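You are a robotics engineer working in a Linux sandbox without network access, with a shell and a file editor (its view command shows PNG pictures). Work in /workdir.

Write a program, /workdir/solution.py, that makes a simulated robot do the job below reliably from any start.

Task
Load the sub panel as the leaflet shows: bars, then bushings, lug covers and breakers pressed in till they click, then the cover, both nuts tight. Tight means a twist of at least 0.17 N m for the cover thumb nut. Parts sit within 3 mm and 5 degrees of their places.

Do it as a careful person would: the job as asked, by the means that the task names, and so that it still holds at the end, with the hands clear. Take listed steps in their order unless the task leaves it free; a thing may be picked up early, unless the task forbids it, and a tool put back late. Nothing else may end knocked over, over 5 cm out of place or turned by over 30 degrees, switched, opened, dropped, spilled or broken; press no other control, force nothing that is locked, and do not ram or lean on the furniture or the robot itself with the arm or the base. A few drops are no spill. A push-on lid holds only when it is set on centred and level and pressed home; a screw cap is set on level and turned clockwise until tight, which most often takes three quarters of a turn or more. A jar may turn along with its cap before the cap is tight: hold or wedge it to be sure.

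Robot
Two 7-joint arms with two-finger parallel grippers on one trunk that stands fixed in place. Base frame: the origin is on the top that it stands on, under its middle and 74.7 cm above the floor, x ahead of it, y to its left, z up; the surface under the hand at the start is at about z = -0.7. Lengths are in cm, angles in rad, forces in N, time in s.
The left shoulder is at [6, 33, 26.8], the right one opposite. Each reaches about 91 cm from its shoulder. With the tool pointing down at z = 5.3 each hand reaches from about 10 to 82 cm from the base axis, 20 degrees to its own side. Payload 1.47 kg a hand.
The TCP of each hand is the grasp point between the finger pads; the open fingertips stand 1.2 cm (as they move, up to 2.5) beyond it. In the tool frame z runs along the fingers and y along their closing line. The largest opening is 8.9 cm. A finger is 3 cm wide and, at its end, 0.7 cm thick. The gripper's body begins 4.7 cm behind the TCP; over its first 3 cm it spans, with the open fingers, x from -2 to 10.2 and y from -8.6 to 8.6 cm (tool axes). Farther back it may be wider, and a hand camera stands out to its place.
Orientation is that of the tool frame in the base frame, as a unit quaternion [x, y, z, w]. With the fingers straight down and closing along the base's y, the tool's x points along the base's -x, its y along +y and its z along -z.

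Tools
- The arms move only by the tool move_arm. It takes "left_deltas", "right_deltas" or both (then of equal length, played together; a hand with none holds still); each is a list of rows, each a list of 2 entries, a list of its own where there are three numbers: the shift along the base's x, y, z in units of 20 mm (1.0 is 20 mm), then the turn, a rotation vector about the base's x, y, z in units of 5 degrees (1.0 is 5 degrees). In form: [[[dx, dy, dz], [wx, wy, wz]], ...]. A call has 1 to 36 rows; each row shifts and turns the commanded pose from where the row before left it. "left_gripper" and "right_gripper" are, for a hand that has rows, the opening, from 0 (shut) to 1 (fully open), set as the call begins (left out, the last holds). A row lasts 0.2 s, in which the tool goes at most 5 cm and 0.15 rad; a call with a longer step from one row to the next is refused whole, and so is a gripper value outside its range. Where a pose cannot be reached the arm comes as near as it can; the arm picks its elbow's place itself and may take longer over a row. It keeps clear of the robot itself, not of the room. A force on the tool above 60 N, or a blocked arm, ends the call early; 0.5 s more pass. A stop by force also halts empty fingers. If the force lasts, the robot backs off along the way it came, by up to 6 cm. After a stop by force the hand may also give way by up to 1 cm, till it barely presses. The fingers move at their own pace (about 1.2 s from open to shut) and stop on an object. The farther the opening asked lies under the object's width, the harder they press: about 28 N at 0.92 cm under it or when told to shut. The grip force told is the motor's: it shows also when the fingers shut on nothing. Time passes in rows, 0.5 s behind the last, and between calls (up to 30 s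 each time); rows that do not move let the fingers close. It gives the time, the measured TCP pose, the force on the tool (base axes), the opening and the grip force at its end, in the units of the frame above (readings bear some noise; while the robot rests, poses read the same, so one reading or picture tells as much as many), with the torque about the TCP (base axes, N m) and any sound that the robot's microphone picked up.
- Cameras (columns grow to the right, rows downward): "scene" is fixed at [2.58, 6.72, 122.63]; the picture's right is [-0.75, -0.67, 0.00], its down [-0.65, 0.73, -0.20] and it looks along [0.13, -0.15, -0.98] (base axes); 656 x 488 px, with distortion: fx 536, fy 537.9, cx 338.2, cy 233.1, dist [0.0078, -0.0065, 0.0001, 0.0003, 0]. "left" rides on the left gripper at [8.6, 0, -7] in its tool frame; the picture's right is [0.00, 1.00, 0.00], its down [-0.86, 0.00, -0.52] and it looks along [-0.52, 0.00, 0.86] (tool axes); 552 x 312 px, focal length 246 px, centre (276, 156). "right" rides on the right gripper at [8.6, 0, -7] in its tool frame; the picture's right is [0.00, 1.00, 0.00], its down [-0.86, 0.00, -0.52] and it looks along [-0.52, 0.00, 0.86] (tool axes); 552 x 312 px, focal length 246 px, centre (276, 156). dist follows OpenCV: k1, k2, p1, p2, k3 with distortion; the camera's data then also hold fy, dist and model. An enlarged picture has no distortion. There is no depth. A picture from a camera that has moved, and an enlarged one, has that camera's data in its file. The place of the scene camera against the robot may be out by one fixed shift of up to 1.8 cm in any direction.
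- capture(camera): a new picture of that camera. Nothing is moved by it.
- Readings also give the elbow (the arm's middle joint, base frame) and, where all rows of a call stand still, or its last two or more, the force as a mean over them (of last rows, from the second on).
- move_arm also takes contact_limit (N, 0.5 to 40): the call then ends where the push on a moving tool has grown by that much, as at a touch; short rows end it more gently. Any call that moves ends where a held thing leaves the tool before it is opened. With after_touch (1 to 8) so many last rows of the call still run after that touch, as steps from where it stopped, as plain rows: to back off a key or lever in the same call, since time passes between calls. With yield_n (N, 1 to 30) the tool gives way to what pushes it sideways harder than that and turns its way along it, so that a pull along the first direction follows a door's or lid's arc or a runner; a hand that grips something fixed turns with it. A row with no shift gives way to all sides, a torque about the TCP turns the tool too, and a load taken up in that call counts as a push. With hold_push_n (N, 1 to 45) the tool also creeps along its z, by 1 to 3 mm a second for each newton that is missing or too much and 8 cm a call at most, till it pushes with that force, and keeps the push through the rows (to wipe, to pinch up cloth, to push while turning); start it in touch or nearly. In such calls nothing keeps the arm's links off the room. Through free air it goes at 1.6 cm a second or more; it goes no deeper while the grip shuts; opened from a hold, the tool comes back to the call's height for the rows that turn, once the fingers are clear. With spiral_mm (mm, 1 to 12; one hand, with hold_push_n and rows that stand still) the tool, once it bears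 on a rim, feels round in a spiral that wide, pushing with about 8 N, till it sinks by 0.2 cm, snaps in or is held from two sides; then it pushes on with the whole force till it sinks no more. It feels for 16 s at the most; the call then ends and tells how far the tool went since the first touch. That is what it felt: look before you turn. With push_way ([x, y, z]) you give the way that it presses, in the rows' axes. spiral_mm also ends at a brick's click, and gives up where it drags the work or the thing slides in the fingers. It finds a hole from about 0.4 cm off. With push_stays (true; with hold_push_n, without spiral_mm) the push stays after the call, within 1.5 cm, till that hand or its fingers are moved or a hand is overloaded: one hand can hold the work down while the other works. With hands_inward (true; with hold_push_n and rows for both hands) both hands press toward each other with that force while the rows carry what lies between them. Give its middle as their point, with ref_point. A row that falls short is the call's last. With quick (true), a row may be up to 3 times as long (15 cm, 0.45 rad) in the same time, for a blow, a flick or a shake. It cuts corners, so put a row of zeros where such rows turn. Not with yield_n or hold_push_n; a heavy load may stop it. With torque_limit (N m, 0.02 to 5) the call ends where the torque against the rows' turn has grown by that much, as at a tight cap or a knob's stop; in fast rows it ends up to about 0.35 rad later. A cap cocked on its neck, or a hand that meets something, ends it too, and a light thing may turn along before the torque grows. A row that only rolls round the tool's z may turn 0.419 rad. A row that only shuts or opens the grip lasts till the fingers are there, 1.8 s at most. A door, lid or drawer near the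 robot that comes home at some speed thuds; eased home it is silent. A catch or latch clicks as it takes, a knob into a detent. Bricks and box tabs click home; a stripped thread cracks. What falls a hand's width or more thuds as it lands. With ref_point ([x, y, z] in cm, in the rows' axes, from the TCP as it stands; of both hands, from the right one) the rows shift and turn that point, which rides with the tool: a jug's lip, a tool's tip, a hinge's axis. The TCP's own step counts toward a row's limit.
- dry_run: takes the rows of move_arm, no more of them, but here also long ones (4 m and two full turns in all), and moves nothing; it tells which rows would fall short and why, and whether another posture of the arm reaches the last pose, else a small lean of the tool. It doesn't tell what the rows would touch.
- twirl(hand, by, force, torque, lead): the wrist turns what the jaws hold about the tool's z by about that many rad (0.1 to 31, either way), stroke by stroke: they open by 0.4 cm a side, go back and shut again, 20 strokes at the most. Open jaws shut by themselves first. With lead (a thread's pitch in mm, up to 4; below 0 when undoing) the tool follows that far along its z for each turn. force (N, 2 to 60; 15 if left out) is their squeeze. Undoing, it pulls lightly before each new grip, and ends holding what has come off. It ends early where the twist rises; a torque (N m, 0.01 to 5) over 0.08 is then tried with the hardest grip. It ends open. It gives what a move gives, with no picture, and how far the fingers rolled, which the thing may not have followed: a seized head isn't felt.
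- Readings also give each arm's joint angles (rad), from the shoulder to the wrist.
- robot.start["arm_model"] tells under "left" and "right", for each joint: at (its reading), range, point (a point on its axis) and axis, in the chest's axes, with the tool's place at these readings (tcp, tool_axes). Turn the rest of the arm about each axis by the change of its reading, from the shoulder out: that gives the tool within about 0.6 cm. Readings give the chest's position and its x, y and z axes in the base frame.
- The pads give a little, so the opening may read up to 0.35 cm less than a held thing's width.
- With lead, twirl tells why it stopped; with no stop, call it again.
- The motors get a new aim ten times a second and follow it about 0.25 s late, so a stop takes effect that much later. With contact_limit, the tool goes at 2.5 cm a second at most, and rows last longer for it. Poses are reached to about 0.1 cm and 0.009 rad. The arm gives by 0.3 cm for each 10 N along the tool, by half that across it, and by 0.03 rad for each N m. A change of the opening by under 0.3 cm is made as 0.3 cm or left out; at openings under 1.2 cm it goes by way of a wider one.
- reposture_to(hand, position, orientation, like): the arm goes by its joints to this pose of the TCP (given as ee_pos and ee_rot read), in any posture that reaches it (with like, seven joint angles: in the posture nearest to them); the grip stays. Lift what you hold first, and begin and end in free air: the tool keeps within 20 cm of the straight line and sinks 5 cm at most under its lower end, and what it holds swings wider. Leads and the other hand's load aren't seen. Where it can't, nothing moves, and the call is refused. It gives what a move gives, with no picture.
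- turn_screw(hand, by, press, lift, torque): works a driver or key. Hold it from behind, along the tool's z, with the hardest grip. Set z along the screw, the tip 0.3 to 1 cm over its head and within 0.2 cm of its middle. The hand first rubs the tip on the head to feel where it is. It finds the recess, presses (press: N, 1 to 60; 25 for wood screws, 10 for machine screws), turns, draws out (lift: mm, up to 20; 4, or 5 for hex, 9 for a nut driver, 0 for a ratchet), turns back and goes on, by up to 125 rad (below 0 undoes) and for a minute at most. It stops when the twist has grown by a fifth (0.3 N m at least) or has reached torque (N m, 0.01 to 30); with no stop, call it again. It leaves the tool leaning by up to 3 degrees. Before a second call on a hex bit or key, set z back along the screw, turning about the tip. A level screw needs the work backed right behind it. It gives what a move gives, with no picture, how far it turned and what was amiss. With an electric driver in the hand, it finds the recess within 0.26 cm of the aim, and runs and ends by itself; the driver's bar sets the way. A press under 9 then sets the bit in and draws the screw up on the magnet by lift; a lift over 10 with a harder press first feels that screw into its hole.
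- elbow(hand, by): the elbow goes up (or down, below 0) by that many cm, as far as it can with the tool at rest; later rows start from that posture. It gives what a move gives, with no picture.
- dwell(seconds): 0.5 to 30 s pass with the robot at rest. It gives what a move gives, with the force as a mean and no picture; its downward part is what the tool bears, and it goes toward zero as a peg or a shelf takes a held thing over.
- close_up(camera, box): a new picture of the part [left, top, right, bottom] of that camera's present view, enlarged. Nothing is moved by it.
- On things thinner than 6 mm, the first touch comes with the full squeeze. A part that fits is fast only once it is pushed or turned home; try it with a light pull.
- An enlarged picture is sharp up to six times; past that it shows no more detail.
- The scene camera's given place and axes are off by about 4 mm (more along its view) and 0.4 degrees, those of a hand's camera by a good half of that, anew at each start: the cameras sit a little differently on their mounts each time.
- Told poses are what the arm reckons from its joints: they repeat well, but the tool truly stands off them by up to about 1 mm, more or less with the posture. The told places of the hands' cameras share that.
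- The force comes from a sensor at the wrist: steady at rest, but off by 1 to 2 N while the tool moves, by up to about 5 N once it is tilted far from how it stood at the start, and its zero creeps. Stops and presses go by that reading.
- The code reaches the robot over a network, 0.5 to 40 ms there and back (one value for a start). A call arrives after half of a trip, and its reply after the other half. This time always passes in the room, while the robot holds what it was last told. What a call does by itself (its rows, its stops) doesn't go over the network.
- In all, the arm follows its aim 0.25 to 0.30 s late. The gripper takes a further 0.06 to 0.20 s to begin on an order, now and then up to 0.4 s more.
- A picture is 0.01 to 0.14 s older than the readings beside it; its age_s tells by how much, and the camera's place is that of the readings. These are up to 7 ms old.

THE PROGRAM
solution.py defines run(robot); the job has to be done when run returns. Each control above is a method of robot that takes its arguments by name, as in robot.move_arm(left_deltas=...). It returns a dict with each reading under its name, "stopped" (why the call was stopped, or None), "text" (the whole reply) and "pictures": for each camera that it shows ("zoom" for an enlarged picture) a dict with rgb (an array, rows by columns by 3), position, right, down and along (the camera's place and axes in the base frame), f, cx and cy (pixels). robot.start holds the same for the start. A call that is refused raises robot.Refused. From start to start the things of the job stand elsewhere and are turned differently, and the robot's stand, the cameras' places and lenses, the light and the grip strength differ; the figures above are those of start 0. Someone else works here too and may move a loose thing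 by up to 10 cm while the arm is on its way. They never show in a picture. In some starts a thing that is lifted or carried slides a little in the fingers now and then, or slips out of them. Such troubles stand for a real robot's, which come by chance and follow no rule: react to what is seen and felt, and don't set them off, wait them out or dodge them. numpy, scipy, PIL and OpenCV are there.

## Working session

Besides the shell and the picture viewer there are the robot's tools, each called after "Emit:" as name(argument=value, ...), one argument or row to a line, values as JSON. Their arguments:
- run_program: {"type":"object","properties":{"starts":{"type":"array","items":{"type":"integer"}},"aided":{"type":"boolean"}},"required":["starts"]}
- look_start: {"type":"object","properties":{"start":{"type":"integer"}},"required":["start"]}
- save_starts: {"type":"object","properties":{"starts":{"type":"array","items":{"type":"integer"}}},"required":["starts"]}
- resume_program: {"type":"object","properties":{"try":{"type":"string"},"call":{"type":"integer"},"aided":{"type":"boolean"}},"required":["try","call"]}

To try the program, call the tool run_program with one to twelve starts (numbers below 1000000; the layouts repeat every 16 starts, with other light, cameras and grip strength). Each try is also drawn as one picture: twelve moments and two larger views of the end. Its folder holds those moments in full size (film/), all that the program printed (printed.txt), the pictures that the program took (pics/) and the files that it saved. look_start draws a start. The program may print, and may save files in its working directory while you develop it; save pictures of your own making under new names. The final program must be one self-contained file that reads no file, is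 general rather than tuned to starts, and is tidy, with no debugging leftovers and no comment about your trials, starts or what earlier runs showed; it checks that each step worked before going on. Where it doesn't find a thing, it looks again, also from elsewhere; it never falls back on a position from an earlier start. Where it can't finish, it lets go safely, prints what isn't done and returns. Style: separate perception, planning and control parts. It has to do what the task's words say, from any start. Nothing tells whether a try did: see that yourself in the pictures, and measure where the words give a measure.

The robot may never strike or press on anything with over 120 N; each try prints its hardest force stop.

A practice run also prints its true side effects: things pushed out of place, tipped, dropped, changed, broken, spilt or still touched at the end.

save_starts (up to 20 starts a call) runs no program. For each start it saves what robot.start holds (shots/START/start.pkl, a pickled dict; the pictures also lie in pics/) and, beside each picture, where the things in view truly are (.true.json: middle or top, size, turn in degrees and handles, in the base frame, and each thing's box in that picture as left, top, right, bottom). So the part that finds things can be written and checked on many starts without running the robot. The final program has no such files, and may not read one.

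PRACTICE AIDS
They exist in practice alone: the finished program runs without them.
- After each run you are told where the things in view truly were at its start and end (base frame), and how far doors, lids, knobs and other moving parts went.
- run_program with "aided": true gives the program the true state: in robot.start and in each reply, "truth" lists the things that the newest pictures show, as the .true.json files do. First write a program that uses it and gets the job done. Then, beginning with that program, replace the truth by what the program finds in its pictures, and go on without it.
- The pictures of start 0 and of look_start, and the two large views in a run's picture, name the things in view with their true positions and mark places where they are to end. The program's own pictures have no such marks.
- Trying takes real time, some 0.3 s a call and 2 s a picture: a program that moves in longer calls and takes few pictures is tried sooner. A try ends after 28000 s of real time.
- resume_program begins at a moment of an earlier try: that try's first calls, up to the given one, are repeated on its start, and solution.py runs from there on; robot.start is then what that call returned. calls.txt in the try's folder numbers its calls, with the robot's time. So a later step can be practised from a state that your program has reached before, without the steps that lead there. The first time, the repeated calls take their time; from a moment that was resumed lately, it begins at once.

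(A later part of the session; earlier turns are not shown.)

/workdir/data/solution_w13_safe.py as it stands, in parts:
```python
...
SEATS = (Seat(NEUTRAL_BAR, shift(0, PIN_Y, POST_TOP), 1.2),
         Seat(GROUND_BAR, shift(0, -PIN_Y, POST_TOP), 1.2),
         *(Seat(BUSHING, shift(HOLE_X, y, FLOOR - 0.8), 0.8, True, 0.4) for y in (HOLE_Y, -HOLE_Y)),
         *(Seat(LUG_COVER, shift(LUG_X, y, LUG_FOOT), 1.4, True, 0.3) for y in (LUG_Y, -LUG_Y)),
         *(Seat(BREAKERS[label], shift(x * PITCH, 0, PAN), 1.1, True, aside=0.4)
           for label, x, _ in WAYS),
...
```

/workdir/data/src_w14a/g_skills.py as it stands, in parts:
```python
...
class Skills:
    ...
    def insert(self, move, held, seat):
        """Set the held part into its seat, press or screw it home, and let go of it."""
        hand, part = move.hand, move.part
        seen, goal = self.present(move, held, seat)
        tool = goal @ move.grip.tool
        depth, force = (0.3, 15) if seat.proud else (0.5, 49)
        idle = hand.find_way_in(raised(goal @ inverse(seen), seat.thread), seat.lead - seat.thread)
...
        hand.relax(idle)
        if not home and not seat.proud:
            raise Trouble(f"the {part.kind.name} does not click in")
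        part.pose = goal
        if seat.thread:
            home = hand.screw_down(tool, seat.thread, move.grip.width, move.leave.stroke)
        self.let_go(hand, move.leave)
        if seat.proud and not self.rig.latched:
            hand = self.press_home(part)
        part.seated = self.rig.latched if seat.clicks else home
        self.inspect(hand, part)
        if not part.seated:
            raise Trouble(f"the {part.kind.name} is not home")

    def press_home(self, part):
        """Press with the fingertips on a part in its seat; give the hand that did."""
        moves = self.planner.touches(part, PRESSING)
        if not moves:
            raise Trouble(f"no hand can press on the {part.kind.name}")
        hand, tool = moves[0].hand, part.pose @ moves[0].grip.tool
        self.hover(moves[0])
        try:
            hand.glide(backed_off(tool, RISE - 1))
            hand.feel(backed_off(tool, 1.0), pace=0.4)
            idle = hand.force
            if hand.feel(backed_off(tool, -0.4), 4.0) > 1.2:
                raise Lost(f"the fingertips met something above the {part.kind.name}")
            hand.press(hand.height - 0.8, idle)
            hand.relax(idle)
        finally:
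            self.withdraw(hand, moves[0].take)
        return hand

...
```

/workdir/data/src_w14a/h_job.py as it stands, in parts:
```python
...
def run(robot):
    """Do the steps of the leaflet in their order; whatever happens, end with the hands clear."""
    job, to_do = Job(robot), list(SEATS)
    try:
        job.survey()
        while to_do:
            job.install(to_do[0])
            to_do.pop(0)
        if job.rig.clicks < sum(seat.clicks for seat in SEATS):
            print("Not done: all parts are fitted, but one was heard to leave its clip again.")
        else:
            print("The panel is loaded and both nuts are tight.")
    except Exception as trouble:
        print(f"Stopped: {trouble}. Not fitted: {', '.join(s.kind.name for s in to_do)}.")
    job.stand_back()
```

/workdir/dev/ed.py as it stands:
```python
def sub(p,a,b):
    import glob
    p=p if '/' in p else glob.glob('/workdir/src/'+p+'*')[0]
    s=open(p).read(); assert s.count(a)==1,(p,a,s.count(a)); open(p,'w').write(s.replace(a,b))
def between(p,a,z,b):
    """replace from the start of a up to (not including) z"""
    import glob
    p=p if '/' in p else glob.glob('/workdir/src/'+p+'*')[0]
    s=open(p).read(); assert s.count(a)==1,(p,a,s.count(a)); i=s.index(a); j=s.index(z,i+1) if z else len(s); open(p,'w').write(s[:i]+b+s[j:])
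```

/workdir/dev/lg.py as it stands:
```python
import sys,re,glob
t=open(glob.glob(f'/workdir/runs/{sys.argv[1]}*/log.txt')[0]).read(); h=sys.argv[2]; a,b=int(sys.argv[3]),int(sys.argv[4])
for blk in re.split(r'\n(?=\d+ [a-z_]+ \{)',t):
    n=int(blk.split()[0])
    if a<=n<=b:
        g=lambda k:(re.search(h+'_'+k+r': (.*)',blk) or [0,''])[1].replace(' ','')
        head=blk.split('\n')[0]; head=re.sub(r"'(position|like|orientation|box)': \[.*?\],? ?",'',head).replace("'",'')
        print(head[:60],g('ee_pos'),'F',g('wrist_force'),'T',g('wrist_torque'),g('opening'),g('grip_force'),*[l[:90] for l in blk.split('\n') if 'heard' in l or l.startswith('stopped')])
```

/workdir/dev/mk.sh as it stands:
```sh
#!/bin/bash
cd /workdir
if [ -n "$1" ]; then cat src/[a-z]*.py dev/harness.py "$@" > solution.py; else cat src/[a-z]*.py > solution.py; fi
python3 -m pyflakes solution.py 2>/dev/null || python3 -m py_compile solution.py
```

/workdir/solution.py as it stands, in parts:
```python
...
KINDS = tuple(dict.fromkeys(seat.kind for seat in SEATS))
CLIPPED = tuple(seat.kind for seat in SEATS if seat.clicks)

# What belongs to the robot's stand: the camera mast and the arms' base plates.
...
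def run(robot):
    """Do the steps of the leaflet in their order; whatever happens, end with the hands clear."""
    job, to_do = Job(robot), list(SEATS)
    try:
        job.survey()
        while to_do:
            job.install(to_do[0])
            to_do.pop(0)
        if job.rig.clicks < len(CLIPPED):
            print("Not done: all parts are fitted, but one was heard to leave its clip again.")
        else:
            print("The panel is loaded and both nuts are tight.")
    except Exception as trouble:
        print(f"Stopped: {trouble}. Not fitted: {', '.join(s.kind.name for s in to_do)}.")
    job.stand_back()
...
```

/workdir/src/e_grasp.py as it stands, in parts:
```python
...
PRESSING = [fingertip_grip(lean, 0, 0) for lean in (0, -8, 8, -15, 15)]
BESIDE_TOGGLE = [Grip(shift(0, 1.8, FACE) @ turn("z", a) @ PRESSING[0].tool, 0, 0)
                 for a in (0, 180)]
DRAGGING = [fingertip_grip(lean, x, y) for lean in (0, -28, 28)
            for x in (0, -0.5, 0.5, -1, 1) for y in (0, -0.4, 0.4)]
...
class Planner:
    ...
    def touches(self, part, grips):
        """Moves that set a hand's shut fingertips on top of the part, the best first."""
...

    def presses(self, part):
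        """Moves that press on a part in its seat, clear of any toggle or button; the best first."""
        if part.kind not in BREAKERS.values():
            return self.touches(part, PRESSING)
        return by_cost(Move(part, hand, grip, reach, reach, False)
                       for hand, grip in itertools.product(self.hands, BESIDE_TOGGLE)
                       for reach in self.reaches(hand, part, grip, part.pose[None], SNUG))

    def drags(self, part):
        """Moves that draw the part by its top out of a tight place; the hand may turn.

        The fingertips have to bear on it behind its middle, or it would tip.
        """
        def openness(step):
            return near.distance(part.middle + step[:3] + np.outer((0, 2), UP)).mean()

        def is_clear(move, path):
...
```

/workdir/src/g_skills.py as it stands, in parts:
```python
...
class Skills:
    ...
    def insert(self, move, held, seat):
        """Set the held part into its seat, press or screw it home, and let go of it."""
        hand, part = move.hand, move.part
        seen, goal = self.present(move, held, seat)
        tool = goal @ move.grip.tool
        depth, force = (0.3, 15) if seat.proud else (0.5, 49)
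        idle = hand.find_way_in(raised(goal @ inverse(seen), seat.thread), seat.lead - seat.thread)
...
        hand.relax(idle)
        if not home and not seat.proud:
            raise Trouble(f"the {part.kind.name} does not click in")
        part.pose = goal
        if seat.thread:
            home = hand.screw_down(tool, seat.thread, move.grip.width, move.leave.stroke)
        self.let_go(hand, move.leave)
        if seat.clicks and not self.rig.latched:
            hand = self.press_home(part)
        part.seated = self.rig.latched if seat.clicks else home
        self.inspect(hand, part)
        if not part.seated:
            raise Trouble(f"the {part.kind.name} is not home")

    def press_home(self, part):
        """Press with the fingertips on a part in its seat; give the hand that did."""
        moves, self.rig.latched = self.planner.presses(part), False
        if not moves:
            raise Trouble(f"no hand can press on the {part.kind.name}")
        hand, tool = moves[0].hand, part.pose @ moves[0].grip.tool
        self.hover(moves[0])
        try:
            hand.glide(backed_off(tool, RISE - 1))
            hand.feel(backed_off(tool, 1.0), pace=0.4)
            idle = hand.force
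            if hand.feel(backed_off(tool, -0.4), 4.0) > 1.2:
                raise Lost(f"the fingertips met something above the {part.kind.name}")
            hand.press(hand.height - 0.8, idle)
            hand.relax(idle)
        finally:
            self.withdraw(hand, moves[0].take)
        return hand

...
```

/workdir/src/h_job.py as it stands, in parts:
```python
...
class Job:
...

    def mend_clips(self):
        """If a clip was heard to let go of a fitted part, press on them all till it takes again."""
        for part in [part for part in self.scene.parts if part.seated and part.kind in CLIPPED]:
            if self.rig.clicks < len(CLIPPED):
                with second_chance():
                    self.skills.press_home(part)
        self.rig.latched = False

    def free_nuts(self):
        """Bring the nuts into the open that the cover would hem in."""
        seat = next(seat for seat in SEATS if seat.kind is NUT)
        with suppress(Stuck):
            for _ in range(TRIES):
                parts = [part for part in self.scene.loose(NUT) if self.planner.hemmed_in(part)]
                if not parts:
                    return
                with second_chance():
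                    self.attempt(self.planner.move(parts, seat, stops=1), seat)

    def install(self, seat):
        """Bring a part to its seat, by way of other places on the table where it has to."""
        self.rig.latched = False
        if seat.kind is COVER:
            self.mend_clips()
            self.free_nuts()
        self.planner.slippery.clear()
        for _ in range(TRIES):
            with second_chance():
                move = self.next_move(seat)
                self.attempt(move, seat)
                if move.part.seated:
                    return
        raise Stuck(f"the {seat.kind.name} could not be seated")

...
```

Emit:
run_program(
  starts=[138,109],
  aided=true,
)

```text
start 138: the program ran to its end; ended at 2231 s after 1467 calls; force stops 0; side effects: none; picture: runs/068_start138/film.png
truly, at the start (base frame, cm): silver neutral bar middle [47.2, -25.0, 0.1], turned -34.0 degrees; copper ground bar middle [1.1, -19.8, 0.1], turned 55.0 degrees; gray panel cover middle [40.0, 34.4, 2.0], turned -4.0 degrees; black double breaker middle [34.2, -21.2, 1.8], turned -168.0 degrees; gray single breaker middle [16.0, -6.9, 0.5], turned -10.0 degrees; black single breaker middle [21.9, -30.1, 2.6], turned -107.0 degrees; gray double breaker middle [22.1, -44.8, 1.8], turned -41.0 degrees; white single breaker middle [52.1, -38.6, 0.5], turned 139.0 degrees; black single breaker middle [40.4, -44.9, 0.5], turned -133.0 degrees; black cable bushing middle [45.1, 16.9, 0.4], turned 164.0 degrees; yellow lug cover middle [15.6, 1.2, 0.3], turned 139.0 degrees; cover thumb nut middle [46.1, 2.3, 0.0], turned -176.0 degrees; black cable bushing middle [8.9, 12.6, 0.4], turned -150.0 degrees; cover thumb nut middle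 [43.5, 7.6, 0.0], turned 63.0 degrees; leaflet middle [66.0, 1.4, 12.6], turned -93.0 degrees; panel cover rest middle [44.8, 31.7, 0.0], turned -107.0 degrees
truly, at the end (base frame, cm): silver neutral bar middle [36.9, 1.1, 4.6], turned 85.0 degrees; gray panel cover middle [30.6, 1.6, 9.5], turned 85.0 degrees; black double breaker middle [31.2, 9.2, 7.1], turned -94.0 degrees; gray single breaker middle [30.9, 5.4, 7.1], turned -94.0 degrees; black single breaker middle [30.7, 2.8, 7.2], turned -94.0 degrees; gray double breaker middle [30.4, -0.9, 7.1], turned -94.0 degrees; white single breaker middle [30.1, -4.7, 7.1], turned -95.0 degrees; black single breaker middle [29.8, -7.3, 7.1], turned -95.0 degrees; black cable bushing middle [26.5, -10.7, 1.8], turned 178.0 degrees; cover thumb nut middle [38.8, 14.6, 9.2], turned 83.0 degrees; cover thumb nut middle [22.4, -11.4, 9.2], turned 17.0 degrees
Trying again: the 60 A breaker is not home.
Trying again: no hand can press on the GFI breaker.
Trying again: no hand can press on the GFI breaker.
Trying again: no hand can press on the 20 A breaker.
Trying again: no hand can press on the 15 A breaker.
Trying again: no hand can press on the 15 A breaker.
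Not done: all parts are fitted, but one was heard to leave its clip again.

start 109: the program ran to its end; ended at 2661 s after 1752 calls; force stops 1, the hardest at 60 N; side effects: none; picture: runs/068_start109/film.png
truly, at the start (base frame, cm): silver neutral bar middle [43.9, -63.7, -0.1], turned 20.0 degrees; copper ground bar middle [46.6, -48.1, -0.1], turned -83.0 degrees; gray panel cover middle [36.5, 15.6, 1.8], turned -99.0 degrees; black double breaker middle [55.5, -54.2, 1.6], turned -135.0 degrees; gray single breaker middle [7.4, -48.7, 0.4], turned -41.0 degrees; black single breaker middle [10.4, -60.1, 0.4], turned 164.0 degrees; gray double breaker middle [26.7, -45.5, 1.6], turned 106.0 degrees; white single breaker middle [37.7, -53.8, 0.4], turned -162.0 degrees; black single breaker middle [22.9, -62.4, 0.4], turned -124.0 degrees; black cable bushing middle [15.1, -8.8, 0.3], turned 63.0 degrees; yellow lug cover middle [50.3, 2.0, 0.2], turned -22.0 degrees; cover thumb nut middle [48.2, -23.3, -0.1], turned -81.0 degrees; black cable bushing middle [15.9, -24.3, 0.3], turned -40.0 degrees; yellow lug cover middle [39.7, -40.7, 0.2], turned 42.0 degrees; cover thumb nut middle [45.9, -7.7, -0.1], turned 56.0 degrees; panel cover rest middle [42.4, 10.5, -0.2], turned -94.0 degrees
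truly, at the end (base frame, cm): silver neutral bar middle [35.9, -24.1, 4.4], turned 88.0 degrees; copper ground bar middle [23.3, -23.7, 4.4], turned 88.0 degrees; gray panel cover middle [29.6, -23.9, 9.3], turned 88.0 degrees; black double breaker middle [29.9, -16.2, 6.9], turned -92.0 degrees; gray single breaker middle [29.8, -20.1, 6.9], turned -92.0 degrees; black single breaker middle [29.2, -32.7, 6.9], turned -92.0 degrees; gray double breaker middle [29.5, -26.4, 6.9], turned -92.0 degrees; white single breaker middle [29.3, -30.2, 6.9], turned -93.0 degrees; black single breaker middle [29.6, -22.6, 7.1], turned -93.0 degrees; yellow lug cover middle [27.5, -11.0, 4.1], turned 178.0 degrees; cover thumb nut middle [37.3, -10.6, 9.1], turned 138.0 degrees; cover thumb nut middle [21.9, -37.2, 9.1], turned -158.0 degrees
Looking again: the part slipped out of the fingers.
Looking again: the part slipped out of the fingers.
Trying again: the 15 A breaker met something above the table.
Looking again: the fingers did not get to the 15 A breaker.
Trying again: the 15 A breaker lies otherwise than was thought.
Looking again: the part slipped out of the fingers.
Trying again: no hand can press on the GFI breaker.
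Looking again: the fingers did not get to the 15 A breaker.
Trying again: no hand can press on the 15 A breaker.
Trying again: no hand can press on the 20 A breaker.
Trying again: no hand can press on the GFI breaker.
Trying again: no hand can press on the 15 A breaker.
Not done: all parts are fitted, but one was heard to leave its clip again.
```

```bash
cd /workdir && dev/mk.sh; for s in 138 109; do echo == $s; grep -v "^  seen\|^  inhand\|^  search\|^  review\| to \[\|^  spot\|shows True" runs/068_start$s/trace.txt | sed -n '/^60 A.*SEAT/,/^cover/p' | sed -E 's/^    \[.* ([^ ]+ [^ ]+!)/    ..\1/; s/ from .* c/ c/' | cut -c1-230; done
```

```text
== 138
60 A breaker left SEAT c492 t792
    ..-0.12/35(7) -0.17/38(4)! eased[-0.5 0.4 -2.0][3 -3 -2]
   heard: pop c535
    [-0.08,0.04>0.40] up[0.01 0.05]
  press_home 60 A breaker 4
    FINGERTIP 0.20/4 0.16/9 0.13/14 0.14/19(5) 0.13/25(7) 0.13/29(6) 0.13/34(8) 0.13/39(7) 0.12/42(7) 0.12/47(8) 0.12/51(8) 0.21/1 eased[-0.7 0.6 -2.7][-0 0 1] up[-0.02 -0.01]
    up[0.00 0.00]
** Trying again: the 60 A breaker is not home. c559 s133
60 A breaker left SEAT c559 t886
    ..0.01/34(8) -0.08/38(8)! eased[-0.4 0.4 -1.7][2 1 2] up[-0.01 -0.00]
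20 A breaker left SEAT c645 t1035
    ..0.01/34(6) -0.12/38(9)! eased[-0.3 0.5 -1.9][-1 0 1] up[-0.00 0.06]
15 A breaker left SEAT c687 t1095
    ..-0.14/32(6) -0.23/37(7)! eased[-0.4 0.5 -2.0][0 -0 1]
   heard: pop c726
    [-0.11,-0.05>-0.09] up[-0.03 0.02]
30 A breaker right SEAT c759 t1196
    ..0.08/39(7) -0.04/44(9)! eased[-0.5 -0.6 -2.2][2 1 1] up[0.06 -0.01]
GFI breaker right SEAT c822 t1281
    ..-0.01/37(7) -0.09/40(7)! eased[-0.4 -0.4 -2.0][1 3 0]
   heard: pop c866
    [-0.01,0.04>0.04] up[0.04 0.08]
  press_home GFI breaker 0
    FINGERTIP up[0.00 0.00]
** Trying again: no hand can press on the GFI breaker. c869 s183
GFI breaker right SEAT c869 t1341
    ..0.04/38(9) -0.03/39(6)! eased[-0.4 -0.5 -2.0][2 2 0] up[0.07 0.03]
15 A breaker right SEAT c935 t1429
    ..-0.01/38(7) -0.11/41(6)! eased[-0.6 -0.4 -2.1][-1 3 1] up[0.06 0.05]
  press_home 60 A breaker 4
    FINGERTIP 0.05/6 0.05/12(6) 0.05/16(5) 0.04/21(7) 0.04/26(6) 0.04/30(8) 0.04/35(8) 0.04/38(8) 0.04/44(9) 0.04/48(7) 0.04/49(6) 0.04/50(5) eased[-0.9 0.8 -2.9][0 -0 -0] up[-0.01 0.00]
  press_home 30 A breaker 4
    FINGERTIP 0.08/4 0.08/10(4) 0.08/15(5) 0.08/20(7) 0.08/24(6) 0.07/28(8) 0.07/32(7) 0.07/38(7) 0.07/41(7) 0.07/46(8) 0.07/48(6) 0.07/51(6) eased[-0.7 -0.9 -3.0][0 -0 1] up[0.02 0.03]
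  press_home GFI breaker 0
    FINGERTIP
** Trying again: no hand can press on the GFI breaker. c1033 s201
  press_home 20 A breaker 0
    FINGERTIP
** Trying again: no hand can press on the 20 A breaker. c1033 s201
  press_home 15 A breaker 0
    FINGERTIP
** Trying again: no hand can press on the 15 A breaker. c1033 s201
  press_home 15 A breaker 0
    FINGERTIP
** Trying again: no hand can press on the 15 A breaker. c1033 s201
  press_home bushing 22
    FINGERTIP 0.19/8 0.19/12(4) 0.19/16(5) 0.18/23(7) 0.18/30(8) 0.17/34(9) 0.17/40(8) 0.17/44(8) 0.16/50(10) eased[-0.7 -0.6 -2.3][0 0 1] up[0.06 -0.00]
  press_home bushing 8
    FINGERTIP 0.14/4 0.13/10 0.12/14(6) 0.11/20(8) 0.11/22(6) 0.10/27(7) 0.10/31(7) 0.10/36(9) 0.09/41(8) 0.09/44(8) 0.08/50(9) 0.16/1 eased[-0.5 0.9 -2.8][-1 0 1] up[0.01 0.09]
  press_home lug cover 320
    FINGERTIP 0.11/4 0.10/9 0.10/12(5) 0.09/17(6) 0.09/20(5) 0.08/25(7) 0.08/29(8) 0.08/32(7) 0.08/36(8) 0.07/39(8) 0.07/44(8) 0.07/47(7) 0.07/49(7) 0.06/52(7) 0.08/1 eased[-0.6 -1.2 -3.4][-0 0 1] up[-0.04 0.03]
  press_home lug cover 292
    FINGERTIP 0.14/4 0.13/10(6) 0.13/13(6) 0.12/17(6) 0.12/20(7) 0.12/24(7) 0.11/29(8) 0.11/31(7) 0.10/36(8) 0.10/38(8) 0.10/42(9) 0.11/44(6) 0.11/48(7) 0.10/50(6) eased[-0.7 -1.2 -3.5][0 -0 1] up[0.00 -0.02]
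clips 9 9
cover left SEAT c1129 t1719
== 109
60 A breaker right SEAT c563 t884
    ..0.00/16 -0.07/21(5)! eased[-0.2 -0.1 -0.9][0 0 3]
   heard: pop c608
    [-0.10,0.06>0.15] up[-0.02 -0.01]
  press_home 60 A breaker 4
    FINGERTIP 0.23/3 0.20/6 0.20/11 0.19/14 0.19/19(7) 0.18/23(6) 0.12/25(7)! eased[-0.1 0.4 -1.7][0 -0 1] up[0.00 0.08]
** Looking again: the part slipped out of the fingers. c654 s149
20 A breaker right SEAT c717 t1115
    ..-0.02/12 -0.10/11! eased[-0.1 -0.0 -0.7][12 5 -12] up[0.08 0.01]
** Trying again: the 15 A breaker met something above the table. c786 s180
** Looking again: the fingers did not get to the 15 A breaker. c801 s182
** Trying again: the 15 A breaker lies otherwise than was thought. c858 s203
15 A breaker right SEAT c882 t1337
    ..-0.01/18(5) -0.10/13! eased[-0.1 -0.1 -1.0][-2 -5 6]
   heard: pop c918
    [-0.07,-0.01>0.09] up[0.04 0.02]
30 A breaker right SEAT c967 t1493
    ..-0.01/19(5) -0.11/20(6)! eased[-0.1 -0.0 -0.9][4 3 -0] up[0.00 -0.11]
** Looking again: the part slipped out of the fingers. c1026 s233
GFI breaker right SEAT c1090 t1671
    ..-0.03/10 -0.12/18(8)! eased[-0.1 -0.1 -0.6][12 2 -10]
   heard: pop c1119
    [-0.01,0.00>0.09] up[0.03 0.04]
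  press_home GFI breaker 0
    FINGERTIP up[0.00 0.00]
** Trying again: no hand can press on the GFI breaker. c1122 s263
GFI breaker left SEAT c1122 t1724
    ..0.07/9 -0.01/11! eased[0.0 0.0 -0.7][0 -1 2] up[-0.05 0.01]
** Looking again: the fingers did not get to the 15 A breaker. c1184 s272
15 A breaker right SEAT c1261 t1900
    ..-0.07/22(7) -0.18/15(5)! eased[-0.3 -0.0 -1.2][-10 -3 11] up[-0.03 -0.04]
  press_home 30 A breaker 4
    FINGERTIP 0.12/3 0.12/8(5) 0.12/9 0.12/13(5) 0.12/17(6) 0.12/20(6) 0.12/23(5) 0.12/25(5) 0.12/29(5) 0.12/32(4) 0.12/35(6) 0.12/38(6) 0.12/42(6) 0.14/43(5) 0.13/48(8) 0.17/0 eased[0.0 0.0 0.0][-0 0 2] up[0.06 0.00]
  press_home 60 A breaker 4
    FINGERTIP 0.13/3 0.13/9(5) 0.13/11 0.13/16(6) 0.13/18(5) 0.12/22(4) 0.12/27(7) 0.12/29(6) 0.12/34(7) 0.12/36(6) 0.12/39(5) 0.12/44(6) 0.12/46(7) 0.12/49(7) 0.12/51(5) eased[-0.6 1.1 -3.8][0 -0 0] up[-0.06 -0.04]
  press_home 15 A breaker 0
    FINGERTIP
** Trying again: no hand can press on the 15 A breaker. c1358 s303
  press_home bushing 14
    FINGERTIP 0.19/6 0.18/14(5) 0.18/21(6) 0.18/27(8) 0.17/33(9) 0.17/38(9) 0.16/44(9) 0.16/48(10) 0.16/53(10) eased[-0.9 0.2 -2.2][0 0 0] up[0.05 -0.01]
  press_home lug cover 296
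    FINGERTIP 0.13/5 0.12/13(6) 0.11/17(7) 0.11/23(7) 0.10/27(8) 0.10/33(9) 0.09/39(9) 0.09/42(9) 0.09/48(10) 0.09/48(6) 0.09/52(7) eased[-0.9 -0.7 -2.6][-0 1 1] up[0.03 0.05]
  press_home lug cover 296
    FINGERTIP 0.03/8 0.01/14(6) -0.00/18(7) -0.01/25(9) -0.02/29(7) -0.03/36(8) -0.03/40(9) -0.04/46(8) -0.04/51(9) 0.04/0 eased[-0.5 -0.8 -2.2][0 -0 0] up[-0.01 -0.03]
  press_home bushing 4
    FINGERTIP 0.14/7 0.12/16(7) 0.11/22(8) 0.10/29(8) 0.11/34(8) 0.10/42(10) 0.10/46(8) 0.09/52(9) 0.16/0 eased[-0.8 0.2 -2.0][0 -0 0] up[-0.02 0.03]
  press_home 20 A breaker 0
    FINGERTIP
** Trying again: no hand can press on the 20 A breaker. c1436 s303
  press_home GFI breaker 0
    FINGERTIP
** Trying again: no hand can press on the GFI breaker. c1436 s303
  press_home 15 A breaker 0
    FINGERTIP
** Trying again: no hand can press on the 15 A breaker. c1436 s303
clips 9 9
cover right SEAT c1436 t2166
```

```bash
cd /workdir && awk '/^[0-9]+ [a-z_]+ \{/{h=$1} /^stopped/ && !/as much as was asked|twist at|torque grew|sank and/{print h, substr($0,1,200)}' runs/068_start109/log.txt; grep -n -B3 -A12 "met something above the table" runs/068_start109/trace.txt | cut -c1-200
```

```text
157 stopped RAISED reposture_to was refused: it found no way there; nothing moved
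159 stopped RAISED reposture_to was refused: it found no way there; nothing moved
162 stopped RAISED reposture_to was refused: it found no way there; nothing moved
163 stopped RAISED reposture_to was refused: it found no way there; nothing moved
212 stopped in row 1 (right hand): the force on the tool passed its limit at 60 N (the readings are from after the stop); the commanded pose is now the measured one
259 stopped in row 4 (left hand): the held thing left the tool; the commanded pose is now the measured one
259 stopped RAISED the part slipped out of the fingers
343 stopped RAISED reposture_to was refused: it found no way there; nothing moved
654 stopped in row 4 (right hand): the held thing left the tool; the commanded pose is now the measured one
654 stopped RAISED the part slipped out of the fingers
1026 stopped (right hand): the held thing left the tool; the commanded pose is now the measured one
1026 stopped RAISED the part slipped out of the fingers
1333 stopped in row 3 (left hand): the arm was blocked; the commanded pose is now the measured one
1618 stopped RAISED reposture_to was refused: it found no way there; nothing moved
1621 stopped RAISED reposture_to was refused: it found no way there; nothing moved
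72-  shows True [-0.01 0.06 0.01] 0.93 s175 [('[0.1 -0.0 0.1]', 0)]
73-15 A breaker right to [26 -64]up1 from [22.9 -62.4 0.4] up0.0 w7.6 tilt45 cost16 c757 t1171
74-  seen [0.19 0.11 -0.24] [-0 0 -0] s176  [-0.10 -0.02 0.09]0.80(0.86) [-0.03 0.00 0.02]0.83(0.89) [0.05 0.04 -0.00]0.82
75:** Trying again: the 15 A breaker met something above the table. c786 s180
76-15 A breaker right to [38 -70]up1 from [10.4 -60.2 0.4] up0.0 w7.6 tilt60 cost26 c786 t1224
77-  seen [0.07 0.03 -0.17] [-0 -0 -1] s180  [-0.03 -0.04 -0.16]0.77(0.85)
78-** Looking again: the fingers did not get to the 15 A breaker. c801 s182
79-  search [12.8 -62.5 9.4]
80-  review [13 -62] c835 t1264 gone [] new ['15 A breaker[10.3 -60.1 0.2]up-0.0'] missing [] strays 8
81-  spot [10 -60 0] [2] c853 s198+4 t1285 [10.3 -60.1 0.3] tilt90 sup0.71 [('e breaker', 90)]
82-15 A breaker right to [40 -70]up1 from [22.9 -62.4 0.4] up0.0 w7.6 tilt45 cost21 c853 t1288
83-  seen [1.84 0.96 -0.22] [0 -0 0] s202 
84-** Trying again: the 15 A breaker lies otherwise than was thought. c858 s203
85-15 A breaker right to [40 -70]up1 from [24.8 -61.4 0.1] up-0.0 w7.6 tilt45 cost21 c858 t1300
86-  seen [-0.02 0.00 -0.04] [-0 0 -0] s203  [-0.10 -0.04 0.10]0.83(0.90) [-0.01 -0.06 0.04]0.77(0.87) [0.02 -0.02 0.00]0.85
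87-15 A breaker right SEAT from [40.0 -70.0 2.4] up1.0 w4.4 tilt0 cost10 c882 t1337
```

```bash
cd /workdir && python3 - <<'E'
import sys; sys.path.insert(0,'dev')
from ed import *
between('e_','''    def presses(self, part):''','''    def drags(self, part):''','')
between('e_','''BESIDE_TOGGLE = [''','''DRAGGING = [''','')
sub('g_','''        moves, self.rig.latched = self.planner.presses(part), False
''','''        moves = self.planner.touches(part, PRESSING)
''')
sub('g_','''        if seat.clicks and not self.rig.latched:
''','''        if seat.proud and not self.rig.latched:
''')
between('h_','''    def mend_clips(self):''','''    def free_nuts''','')
sub('h_','''            self.mend_clips()
''','')
E
dev/mk.sh; sed -n 1,14p runs/068_start109/trace.txt | cut -c1-220; python3 dev/lg.py 068_start109 right 200 218 | cut -c1-170; echo;  python3 dev/lg.py 068_start109 right 768 801 | grep -v close_up | cut -c1-150
```

```text
  review [32 0] c114 t125 gone [] new  missing [] strays 6
neutral bar right SEAT from [43.9 -63.7 0.0] up1.0 w1.1 tilt0 cost11 c114 t126
  seen [-0.06 -0.05 -0.10] [-0 0 -0] s68  [0.02 0.02 -0.08]0.93(0.93) [0.00 -0.01 -0.00]0.92(0.91) [0.01 -0.02 0.00]0.85
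  inhand [-0.00 -0.01 -0.00] [0.2 -0.0 -0.0] 0.93 s72 panel [-0.00 -0.02 0.04] 0.66
    [-0.02,-0.04>-0.05] | eased[0.0 0.0 0.0][-0 -0 1] up[-0.06 -0.03]
  shows True [0.02 0.04 0.00] 0.90 s74 [('[0.0 0.1 0.0]', 0)]
ground bar right SEAT from [46.6 -48.1 -0.1] up1.0 w1.1 tilt0 cost18 c139 t183
  seen [-0.09 0.08 0.04] [0 0 0] s75  [0.01 -0.01 -0.15]0.94(0.95) [0.00 0.00 0.00]0.94(0.96) [0.05 -0.03 0.00]0.95
  inhand [-0.00 0.01 -0.00] [-0.3 -0.0 -0.1] 0.88 s79 panel [0.02 -0.02 -0.01] 0.64
    [0.04,-0.03>-0.03] | eased[0.0 0.0 0.0][0 0 2] up[-0.08 0.02]
  shows True [0.07 -0.06 0.00] 0.91 s81 [('[0.0 -0.0 -0.0]', 0)]
bushing right SEAT from [15.1 -8.9 0.2] up1.0 w2.9 tilt0 cost15 c176 t235
  seen [-0.01 0.06 -0.07] [-0 0 -0] s82  [-0.00 -0.02 -0.05]0.72(0.71) [-0.00 0.01 0.00]0.74(0.75) [-0.00 0.01 0.00]0.73
  inhand [-0.02 -0.01 -0.02] [0.0 -0.0 0.0] 0.80 s86 panel [0.06 -0.04 0.11] 0.71
200 move_arm {contact_limit: 8.0} [32.05,-36.51,5.42] F [0.1,0.0,0.2] T [-0.01,0.02,0.02] 2.84 27.3
201 move_arm {contact_limit: 8.0} [32.0,-36.37,5.42] F [0.3,0.3,0.2] T [-0.05,0.05,0.0] 2.84 28.0
202 move_arm {contact_limit: 8.0} [32.06,-36.55,5.41] F [0.3,0.3,0.2] T [-0.06,0.05,0.02] 2.84 27.5
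203 move_arm {contact_limit: 3.0} [32.05,-36.56,4.41] F [0.4,-0.1,0.6] T [-0.01,0.05,0.02] 2.84 28.2 stopped in row 19 (right hand): the force on the tool changed by as m
204 move_arm {} [32.06,-36.56,4.4] F [-0.6,0.3,3.3] T [-0.02,0.08,0.02] 2.84 28.1
205 move_arm {} [32.06,-36.56,4.4] F [-0.7,0.2,3.5] T [0.0,0.06,0.02] 2.84 28.0
206 move_arm {} [32.05,-36.54,4.4] F [-0.2,-0.1,5.3] T [-0.06,0.08,0.02] 2.84 27.9
207 move_arm {} [32.05,-36.54,4.4] F [-0.4,-0.2,5.3] T [-0.02,0.06,0.02] 2.84 28.0
208 move_arm {} [32.05,-36.54,4.4] F [0.0,-0.1,5.2] T [-0.02,0.12,0.02] 2.84 27.5
209 move_arm {} [32.06,-36.57,4.38] F [-2.9,1.9,13.3] T [0.0,0.13,0.03] 2.84 28.3
210 move_arm {} [32.03,-36.52,4.28] F [-4.8,0.1,17.1] T [-0.06,0.19,0.03] 2.84 27.9 heard: snap
211 move_arm {} [32.02,-36.52,4.29] F [-1.4,0.6,4.1] T [-0.1,-0.02,0.09] 2.84 28.1
212 move_arm {right_gripper: 0.37162162162162155} [32.02,-36.55,4.22] F [0.2,0.6,0.8] T [-0.05,0.02,0.04] 3.32 0.0 stopped in row 1 (right hand): the force on the tool pa
213 move_arm {} [31.93,-36.51,13.87] F [0.4,0.2,0.3] T [-0.02,0.05,0.02] 3.32 0.1
214 close_up {camera: right, }  F  T   
215 move_arm {left_gripper: 0.43918918918918914} [31.93,-36.51,13.86] F [0.2,0.4,0.2] T [-0.04,0.02,0.03] 3.32 0.0
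216 reposture_to {hand: right, } [29.85,-56.94,23.67] F [0.4,0.2,0.0] T [-0.03,0.07,0.01] 3.32 0.0
217 reposture_to {hand: right, } [11.69,-72.45,32.81] F [0.5,0.4,0.2] T [-0.06,0.08,0.01] 3.32 0.0
218 reposture_to {hand: right, } [-14.78,-71.91,40.83] F [0.4,0.2,0.0] T [-0.03,0.06,0.02] 3.32 0.0

769 move_arm {contact_limit: 8.0} [22.67,-62.43,1.75] F [1.0,0.5,0.9] T [-0.05,0.23,-0.02] 8.63 0.1
770 move_arm {right_gripper: 0.7184684684684683} [22.66,-62.44,1.75] F [1.1,0.0,1.1] T [0.0,0.23,0.0] 7.6 27.4
772 move_arm {contact_limit: 16.0} [22.62,-62.37,3.72] F [1.2,0.4,-0.3] T [-0.05,0.24,0.0] 7.6 27.4
773 move_arm {} [22.69,-62.35,10.92] F [1.1,0.5,-0.2] T [-0.07,0.25,-0.01] 7.6 28.1
774 reposture_to {hand: right, } [23.77,-63.72,13.93] F [0.9,0.4,-0.3] T [-0.05,0.24,-0.01] 7.6 28.0
775 reposture_to {hand: right, } [24.68,-64.77,16.72] F [0.9,0.3,-0.3] T [-0.03,0.23,-0.01] 7.6 28.6
776 reposture_to {hand: right, } [24.69,-64.7,11.66] F [0.9,0.2,0.1] T [-0.05,0.26,0.01] 7.6 28.1
777 move_arm {} [24.67,-64.8,11.81] F [1.0,0.3,-0.2] T [-0.04,0.24,0.0] 7.6 27.9
778 move_arm {contact_limit: 5.0} [24.69,-64.88,4.63] F [0.7,0.5,2.1] T [0.0,0.23,0.02] 7.6 27.7 stopped in row 19 (right hand): the force on the tool
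779 move_arm {} [24.68,-64.8,11.72] F [1.1,0.4,-0.2] T [-0.05,0.25,0.0] 7.6 28.5
780 reposture_to {hand: right, } [23.03,-63.12,15.92] F [1.1,0.6,-0.3] T [-0.08,0.25,-0.04] 7.6 27.8
781 reposture_to {hand: right, } [22.63,-62.55,10.85] F [0.9,0.6,0.0] T [-0.09,0.27,-0.03] 7.6 28.2
782 move_arm {} [22.52,-62.53,10.91] F [1.1,0.4,0.0] T [-0.05,0.3,0.0] 7.6 27.6
783 move_arm {contact_limit: 5.0} [22.58,-62.55,3.28] F [1.1,0.5,0.1] T [-0.09,0.31,-0.01] 7.6 27.9
784 move_arm {contact_limit: 4.0} [22.57,-62.57,1.88] F [1.1,0.4,0.8] T [-0.06,0.31,-0.02] 7.6 27.4 stopped in row 12 (right hand): the force on the t
785 move_arm {right_gripper: 0.9684684684684683} [22.57,-62.57,1.87] F [1.1,0.3,1.1] T [-0.03,0.28,0.01] 8.63 0.1
786 move_arm {} [22.51,-62.56,10.96] F [1.1,0.5,1.0] T [-0.04,0.26,-0.01] 8.63 0.0
787 move_arm {right_gripper: 0.9684684684684683} [22.51,-62.56,10.92] F [1.2,0.5,0.9] T [-0.03,0.25,-0.01] 8.63 0.0
788 reposture_to {hand: left, } [22.51,-62.56,10.92] F [1.2,0.5,0.7] T [-0.02,0.25,0.0] 8.63 0.1
789 reposture_to {hand: right, } [0.07,-71.54,10.24] F [1.1,0.8,0.2] T [-0.09,0.17,-0.03] 8.63 0.1
790 reposture_to {hand: right, } [-12.39,-77.46,20.56] F [1.1,0.5,0.1] T [-0.1,0.13,-0.03] 8.63 0.1
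791 reposture_to {hand: right, } [-10.14,-76.75,28.77] F [1.0,1.3,-0.2] T [-0.17,0.08,-0.04] 8.63 0.0
792 reposture_to {hand: right, } [-0.38,-67.44,28.74] F [0.9,1.3,0.0] T [-0.15,0.1,-0.13] 8.63 0.1
793 reposture_to {hand: right, } [9.73,-59.42,10.66] F [1.1,1.1,0.2] T [-0.1,0.18,-0.19] 8.63 0.0
795 move_arm {} [9.71,-59.44,10.55] F [0.8,1.1,0.8] T [-0.05,0.21,-0.16] 8.63 0.0
796 move_arm {contact_limit: 6.0} [9.83,-59.27,6.22] F [1.1,1.1,0.8] T [-0.06,0.22,-0.18] 8.63 0.0
798 move_arm {} [9.74,-59.45,5.79] F [1.1,1.0,0.7] T [-0.05,0.2,-0.18] 8.63 0.1
799 move_arm {contact_limit: 6.0} [9.77,-59.45,4.85] F [1.0,1.1,0.6] T [-0.07,0.2,-0.19] 8.63 0.0
800 move_arm {right_gripper: 0.9718468468468469} [9.77,-59.44,4.86] F [1.1,0.9,0.7] T [-0.05,0.21,-0.17] 8.63 0.1
801 move_arm {} [9.72,-59.39,10.68] F [0.9,1.1,0.6] T [-0.06,0.19,-0.17] 8.63 0.1
```

```bash
cd /workdir && python3 - <<'E'
import sys; sys.path.insert(0,'dev')
from ed import *
sub('h_','''job.rig.clicks < len(CLIPPED):''','''job.rig.clicks < sum(seat.clicks for seat in SEATS):''')
sub('b_','''CLIPPED = tuple(seat.kind for seat in SEATS if seat.clicks)
''','')
E
dev/mk.sh; awk 'length>100' solution.py; grep -n -i "truth\|pickle\|open(\|imwrite\|start [0-9]" solution.py; cp solution.py data/solution_w14.py; cp -r src data/src_w14b; diff data/solution_w13_safe.py solution.py | grep -c '^[<>]'; sed -n '/def insert/,/def drag(/p' src/g_skills.py
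```

```text
515
    def insert(self, move, held, seat):
        """Set the held part into its seat, press or screw it home, and let go of it."""
        hand, part = move.hand, move.part
        seen, goal = self.present(move, held, seat)
        tool = goal @ move.grip.tool
        depth, force = (0.3, 15) if seat.proud else (0.5, 49)
        idle = hand.find_way_in(raised(goal @ inverse(seen), seat.thread), seat.lead - seat.thread)
        home = not seat.clicks or hand.press(tool[2, 3] - depth, idle, force)
        hand.relax(idle)
        if not home and not seat.proud:
            raise Trouble(f"the {part.kind.name} does not click in")
        part.pose = goal
        if seat.thread:
            home = hand.screw_down(tool, seat.thread, move.grip.width, move.leave.stroke)
        self.let_go(hand, move.leave)
        if seat.proud and not self.rig.latched:
            hand = self.press_home(part)
        part.seated = self.rig.latched if seat.clicks else home
        self.inspect(hand, part)
        if not part.seated:
            raise Trouble(f"the {part.kind.name} is not home")

    def press_home(self, part):
        """Press with the fingertips on a part in its seat; give the hand that did."""
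        moves = self.planner.touches(part, PRESSING)
        if not moves:
            raise Trouble(f"no hand can press on the {part.kind.name}")
        hand, tool = moves[0].hand, part.pose @ moves[0].grip.tool
        self.hover(moves[0])
        try:
            hand.glide(backed_off(tool, RISE - 1))
            hand.feel(backed_off(tool, 1.0), pace=0.4)
            idle = hand.force
            if hand.feel(backed_off(tool, -0.4), 4.0) > 1.2:
                raise Lost(f"the fingertips met something above the {part.kind.name}")
            hand.press(hand.height - 0.8, idle)
            hand.relax(idle)
        finally:
            self.withdraw(hand, moves[0].take)
        return hand

    def drag(self, move):
```

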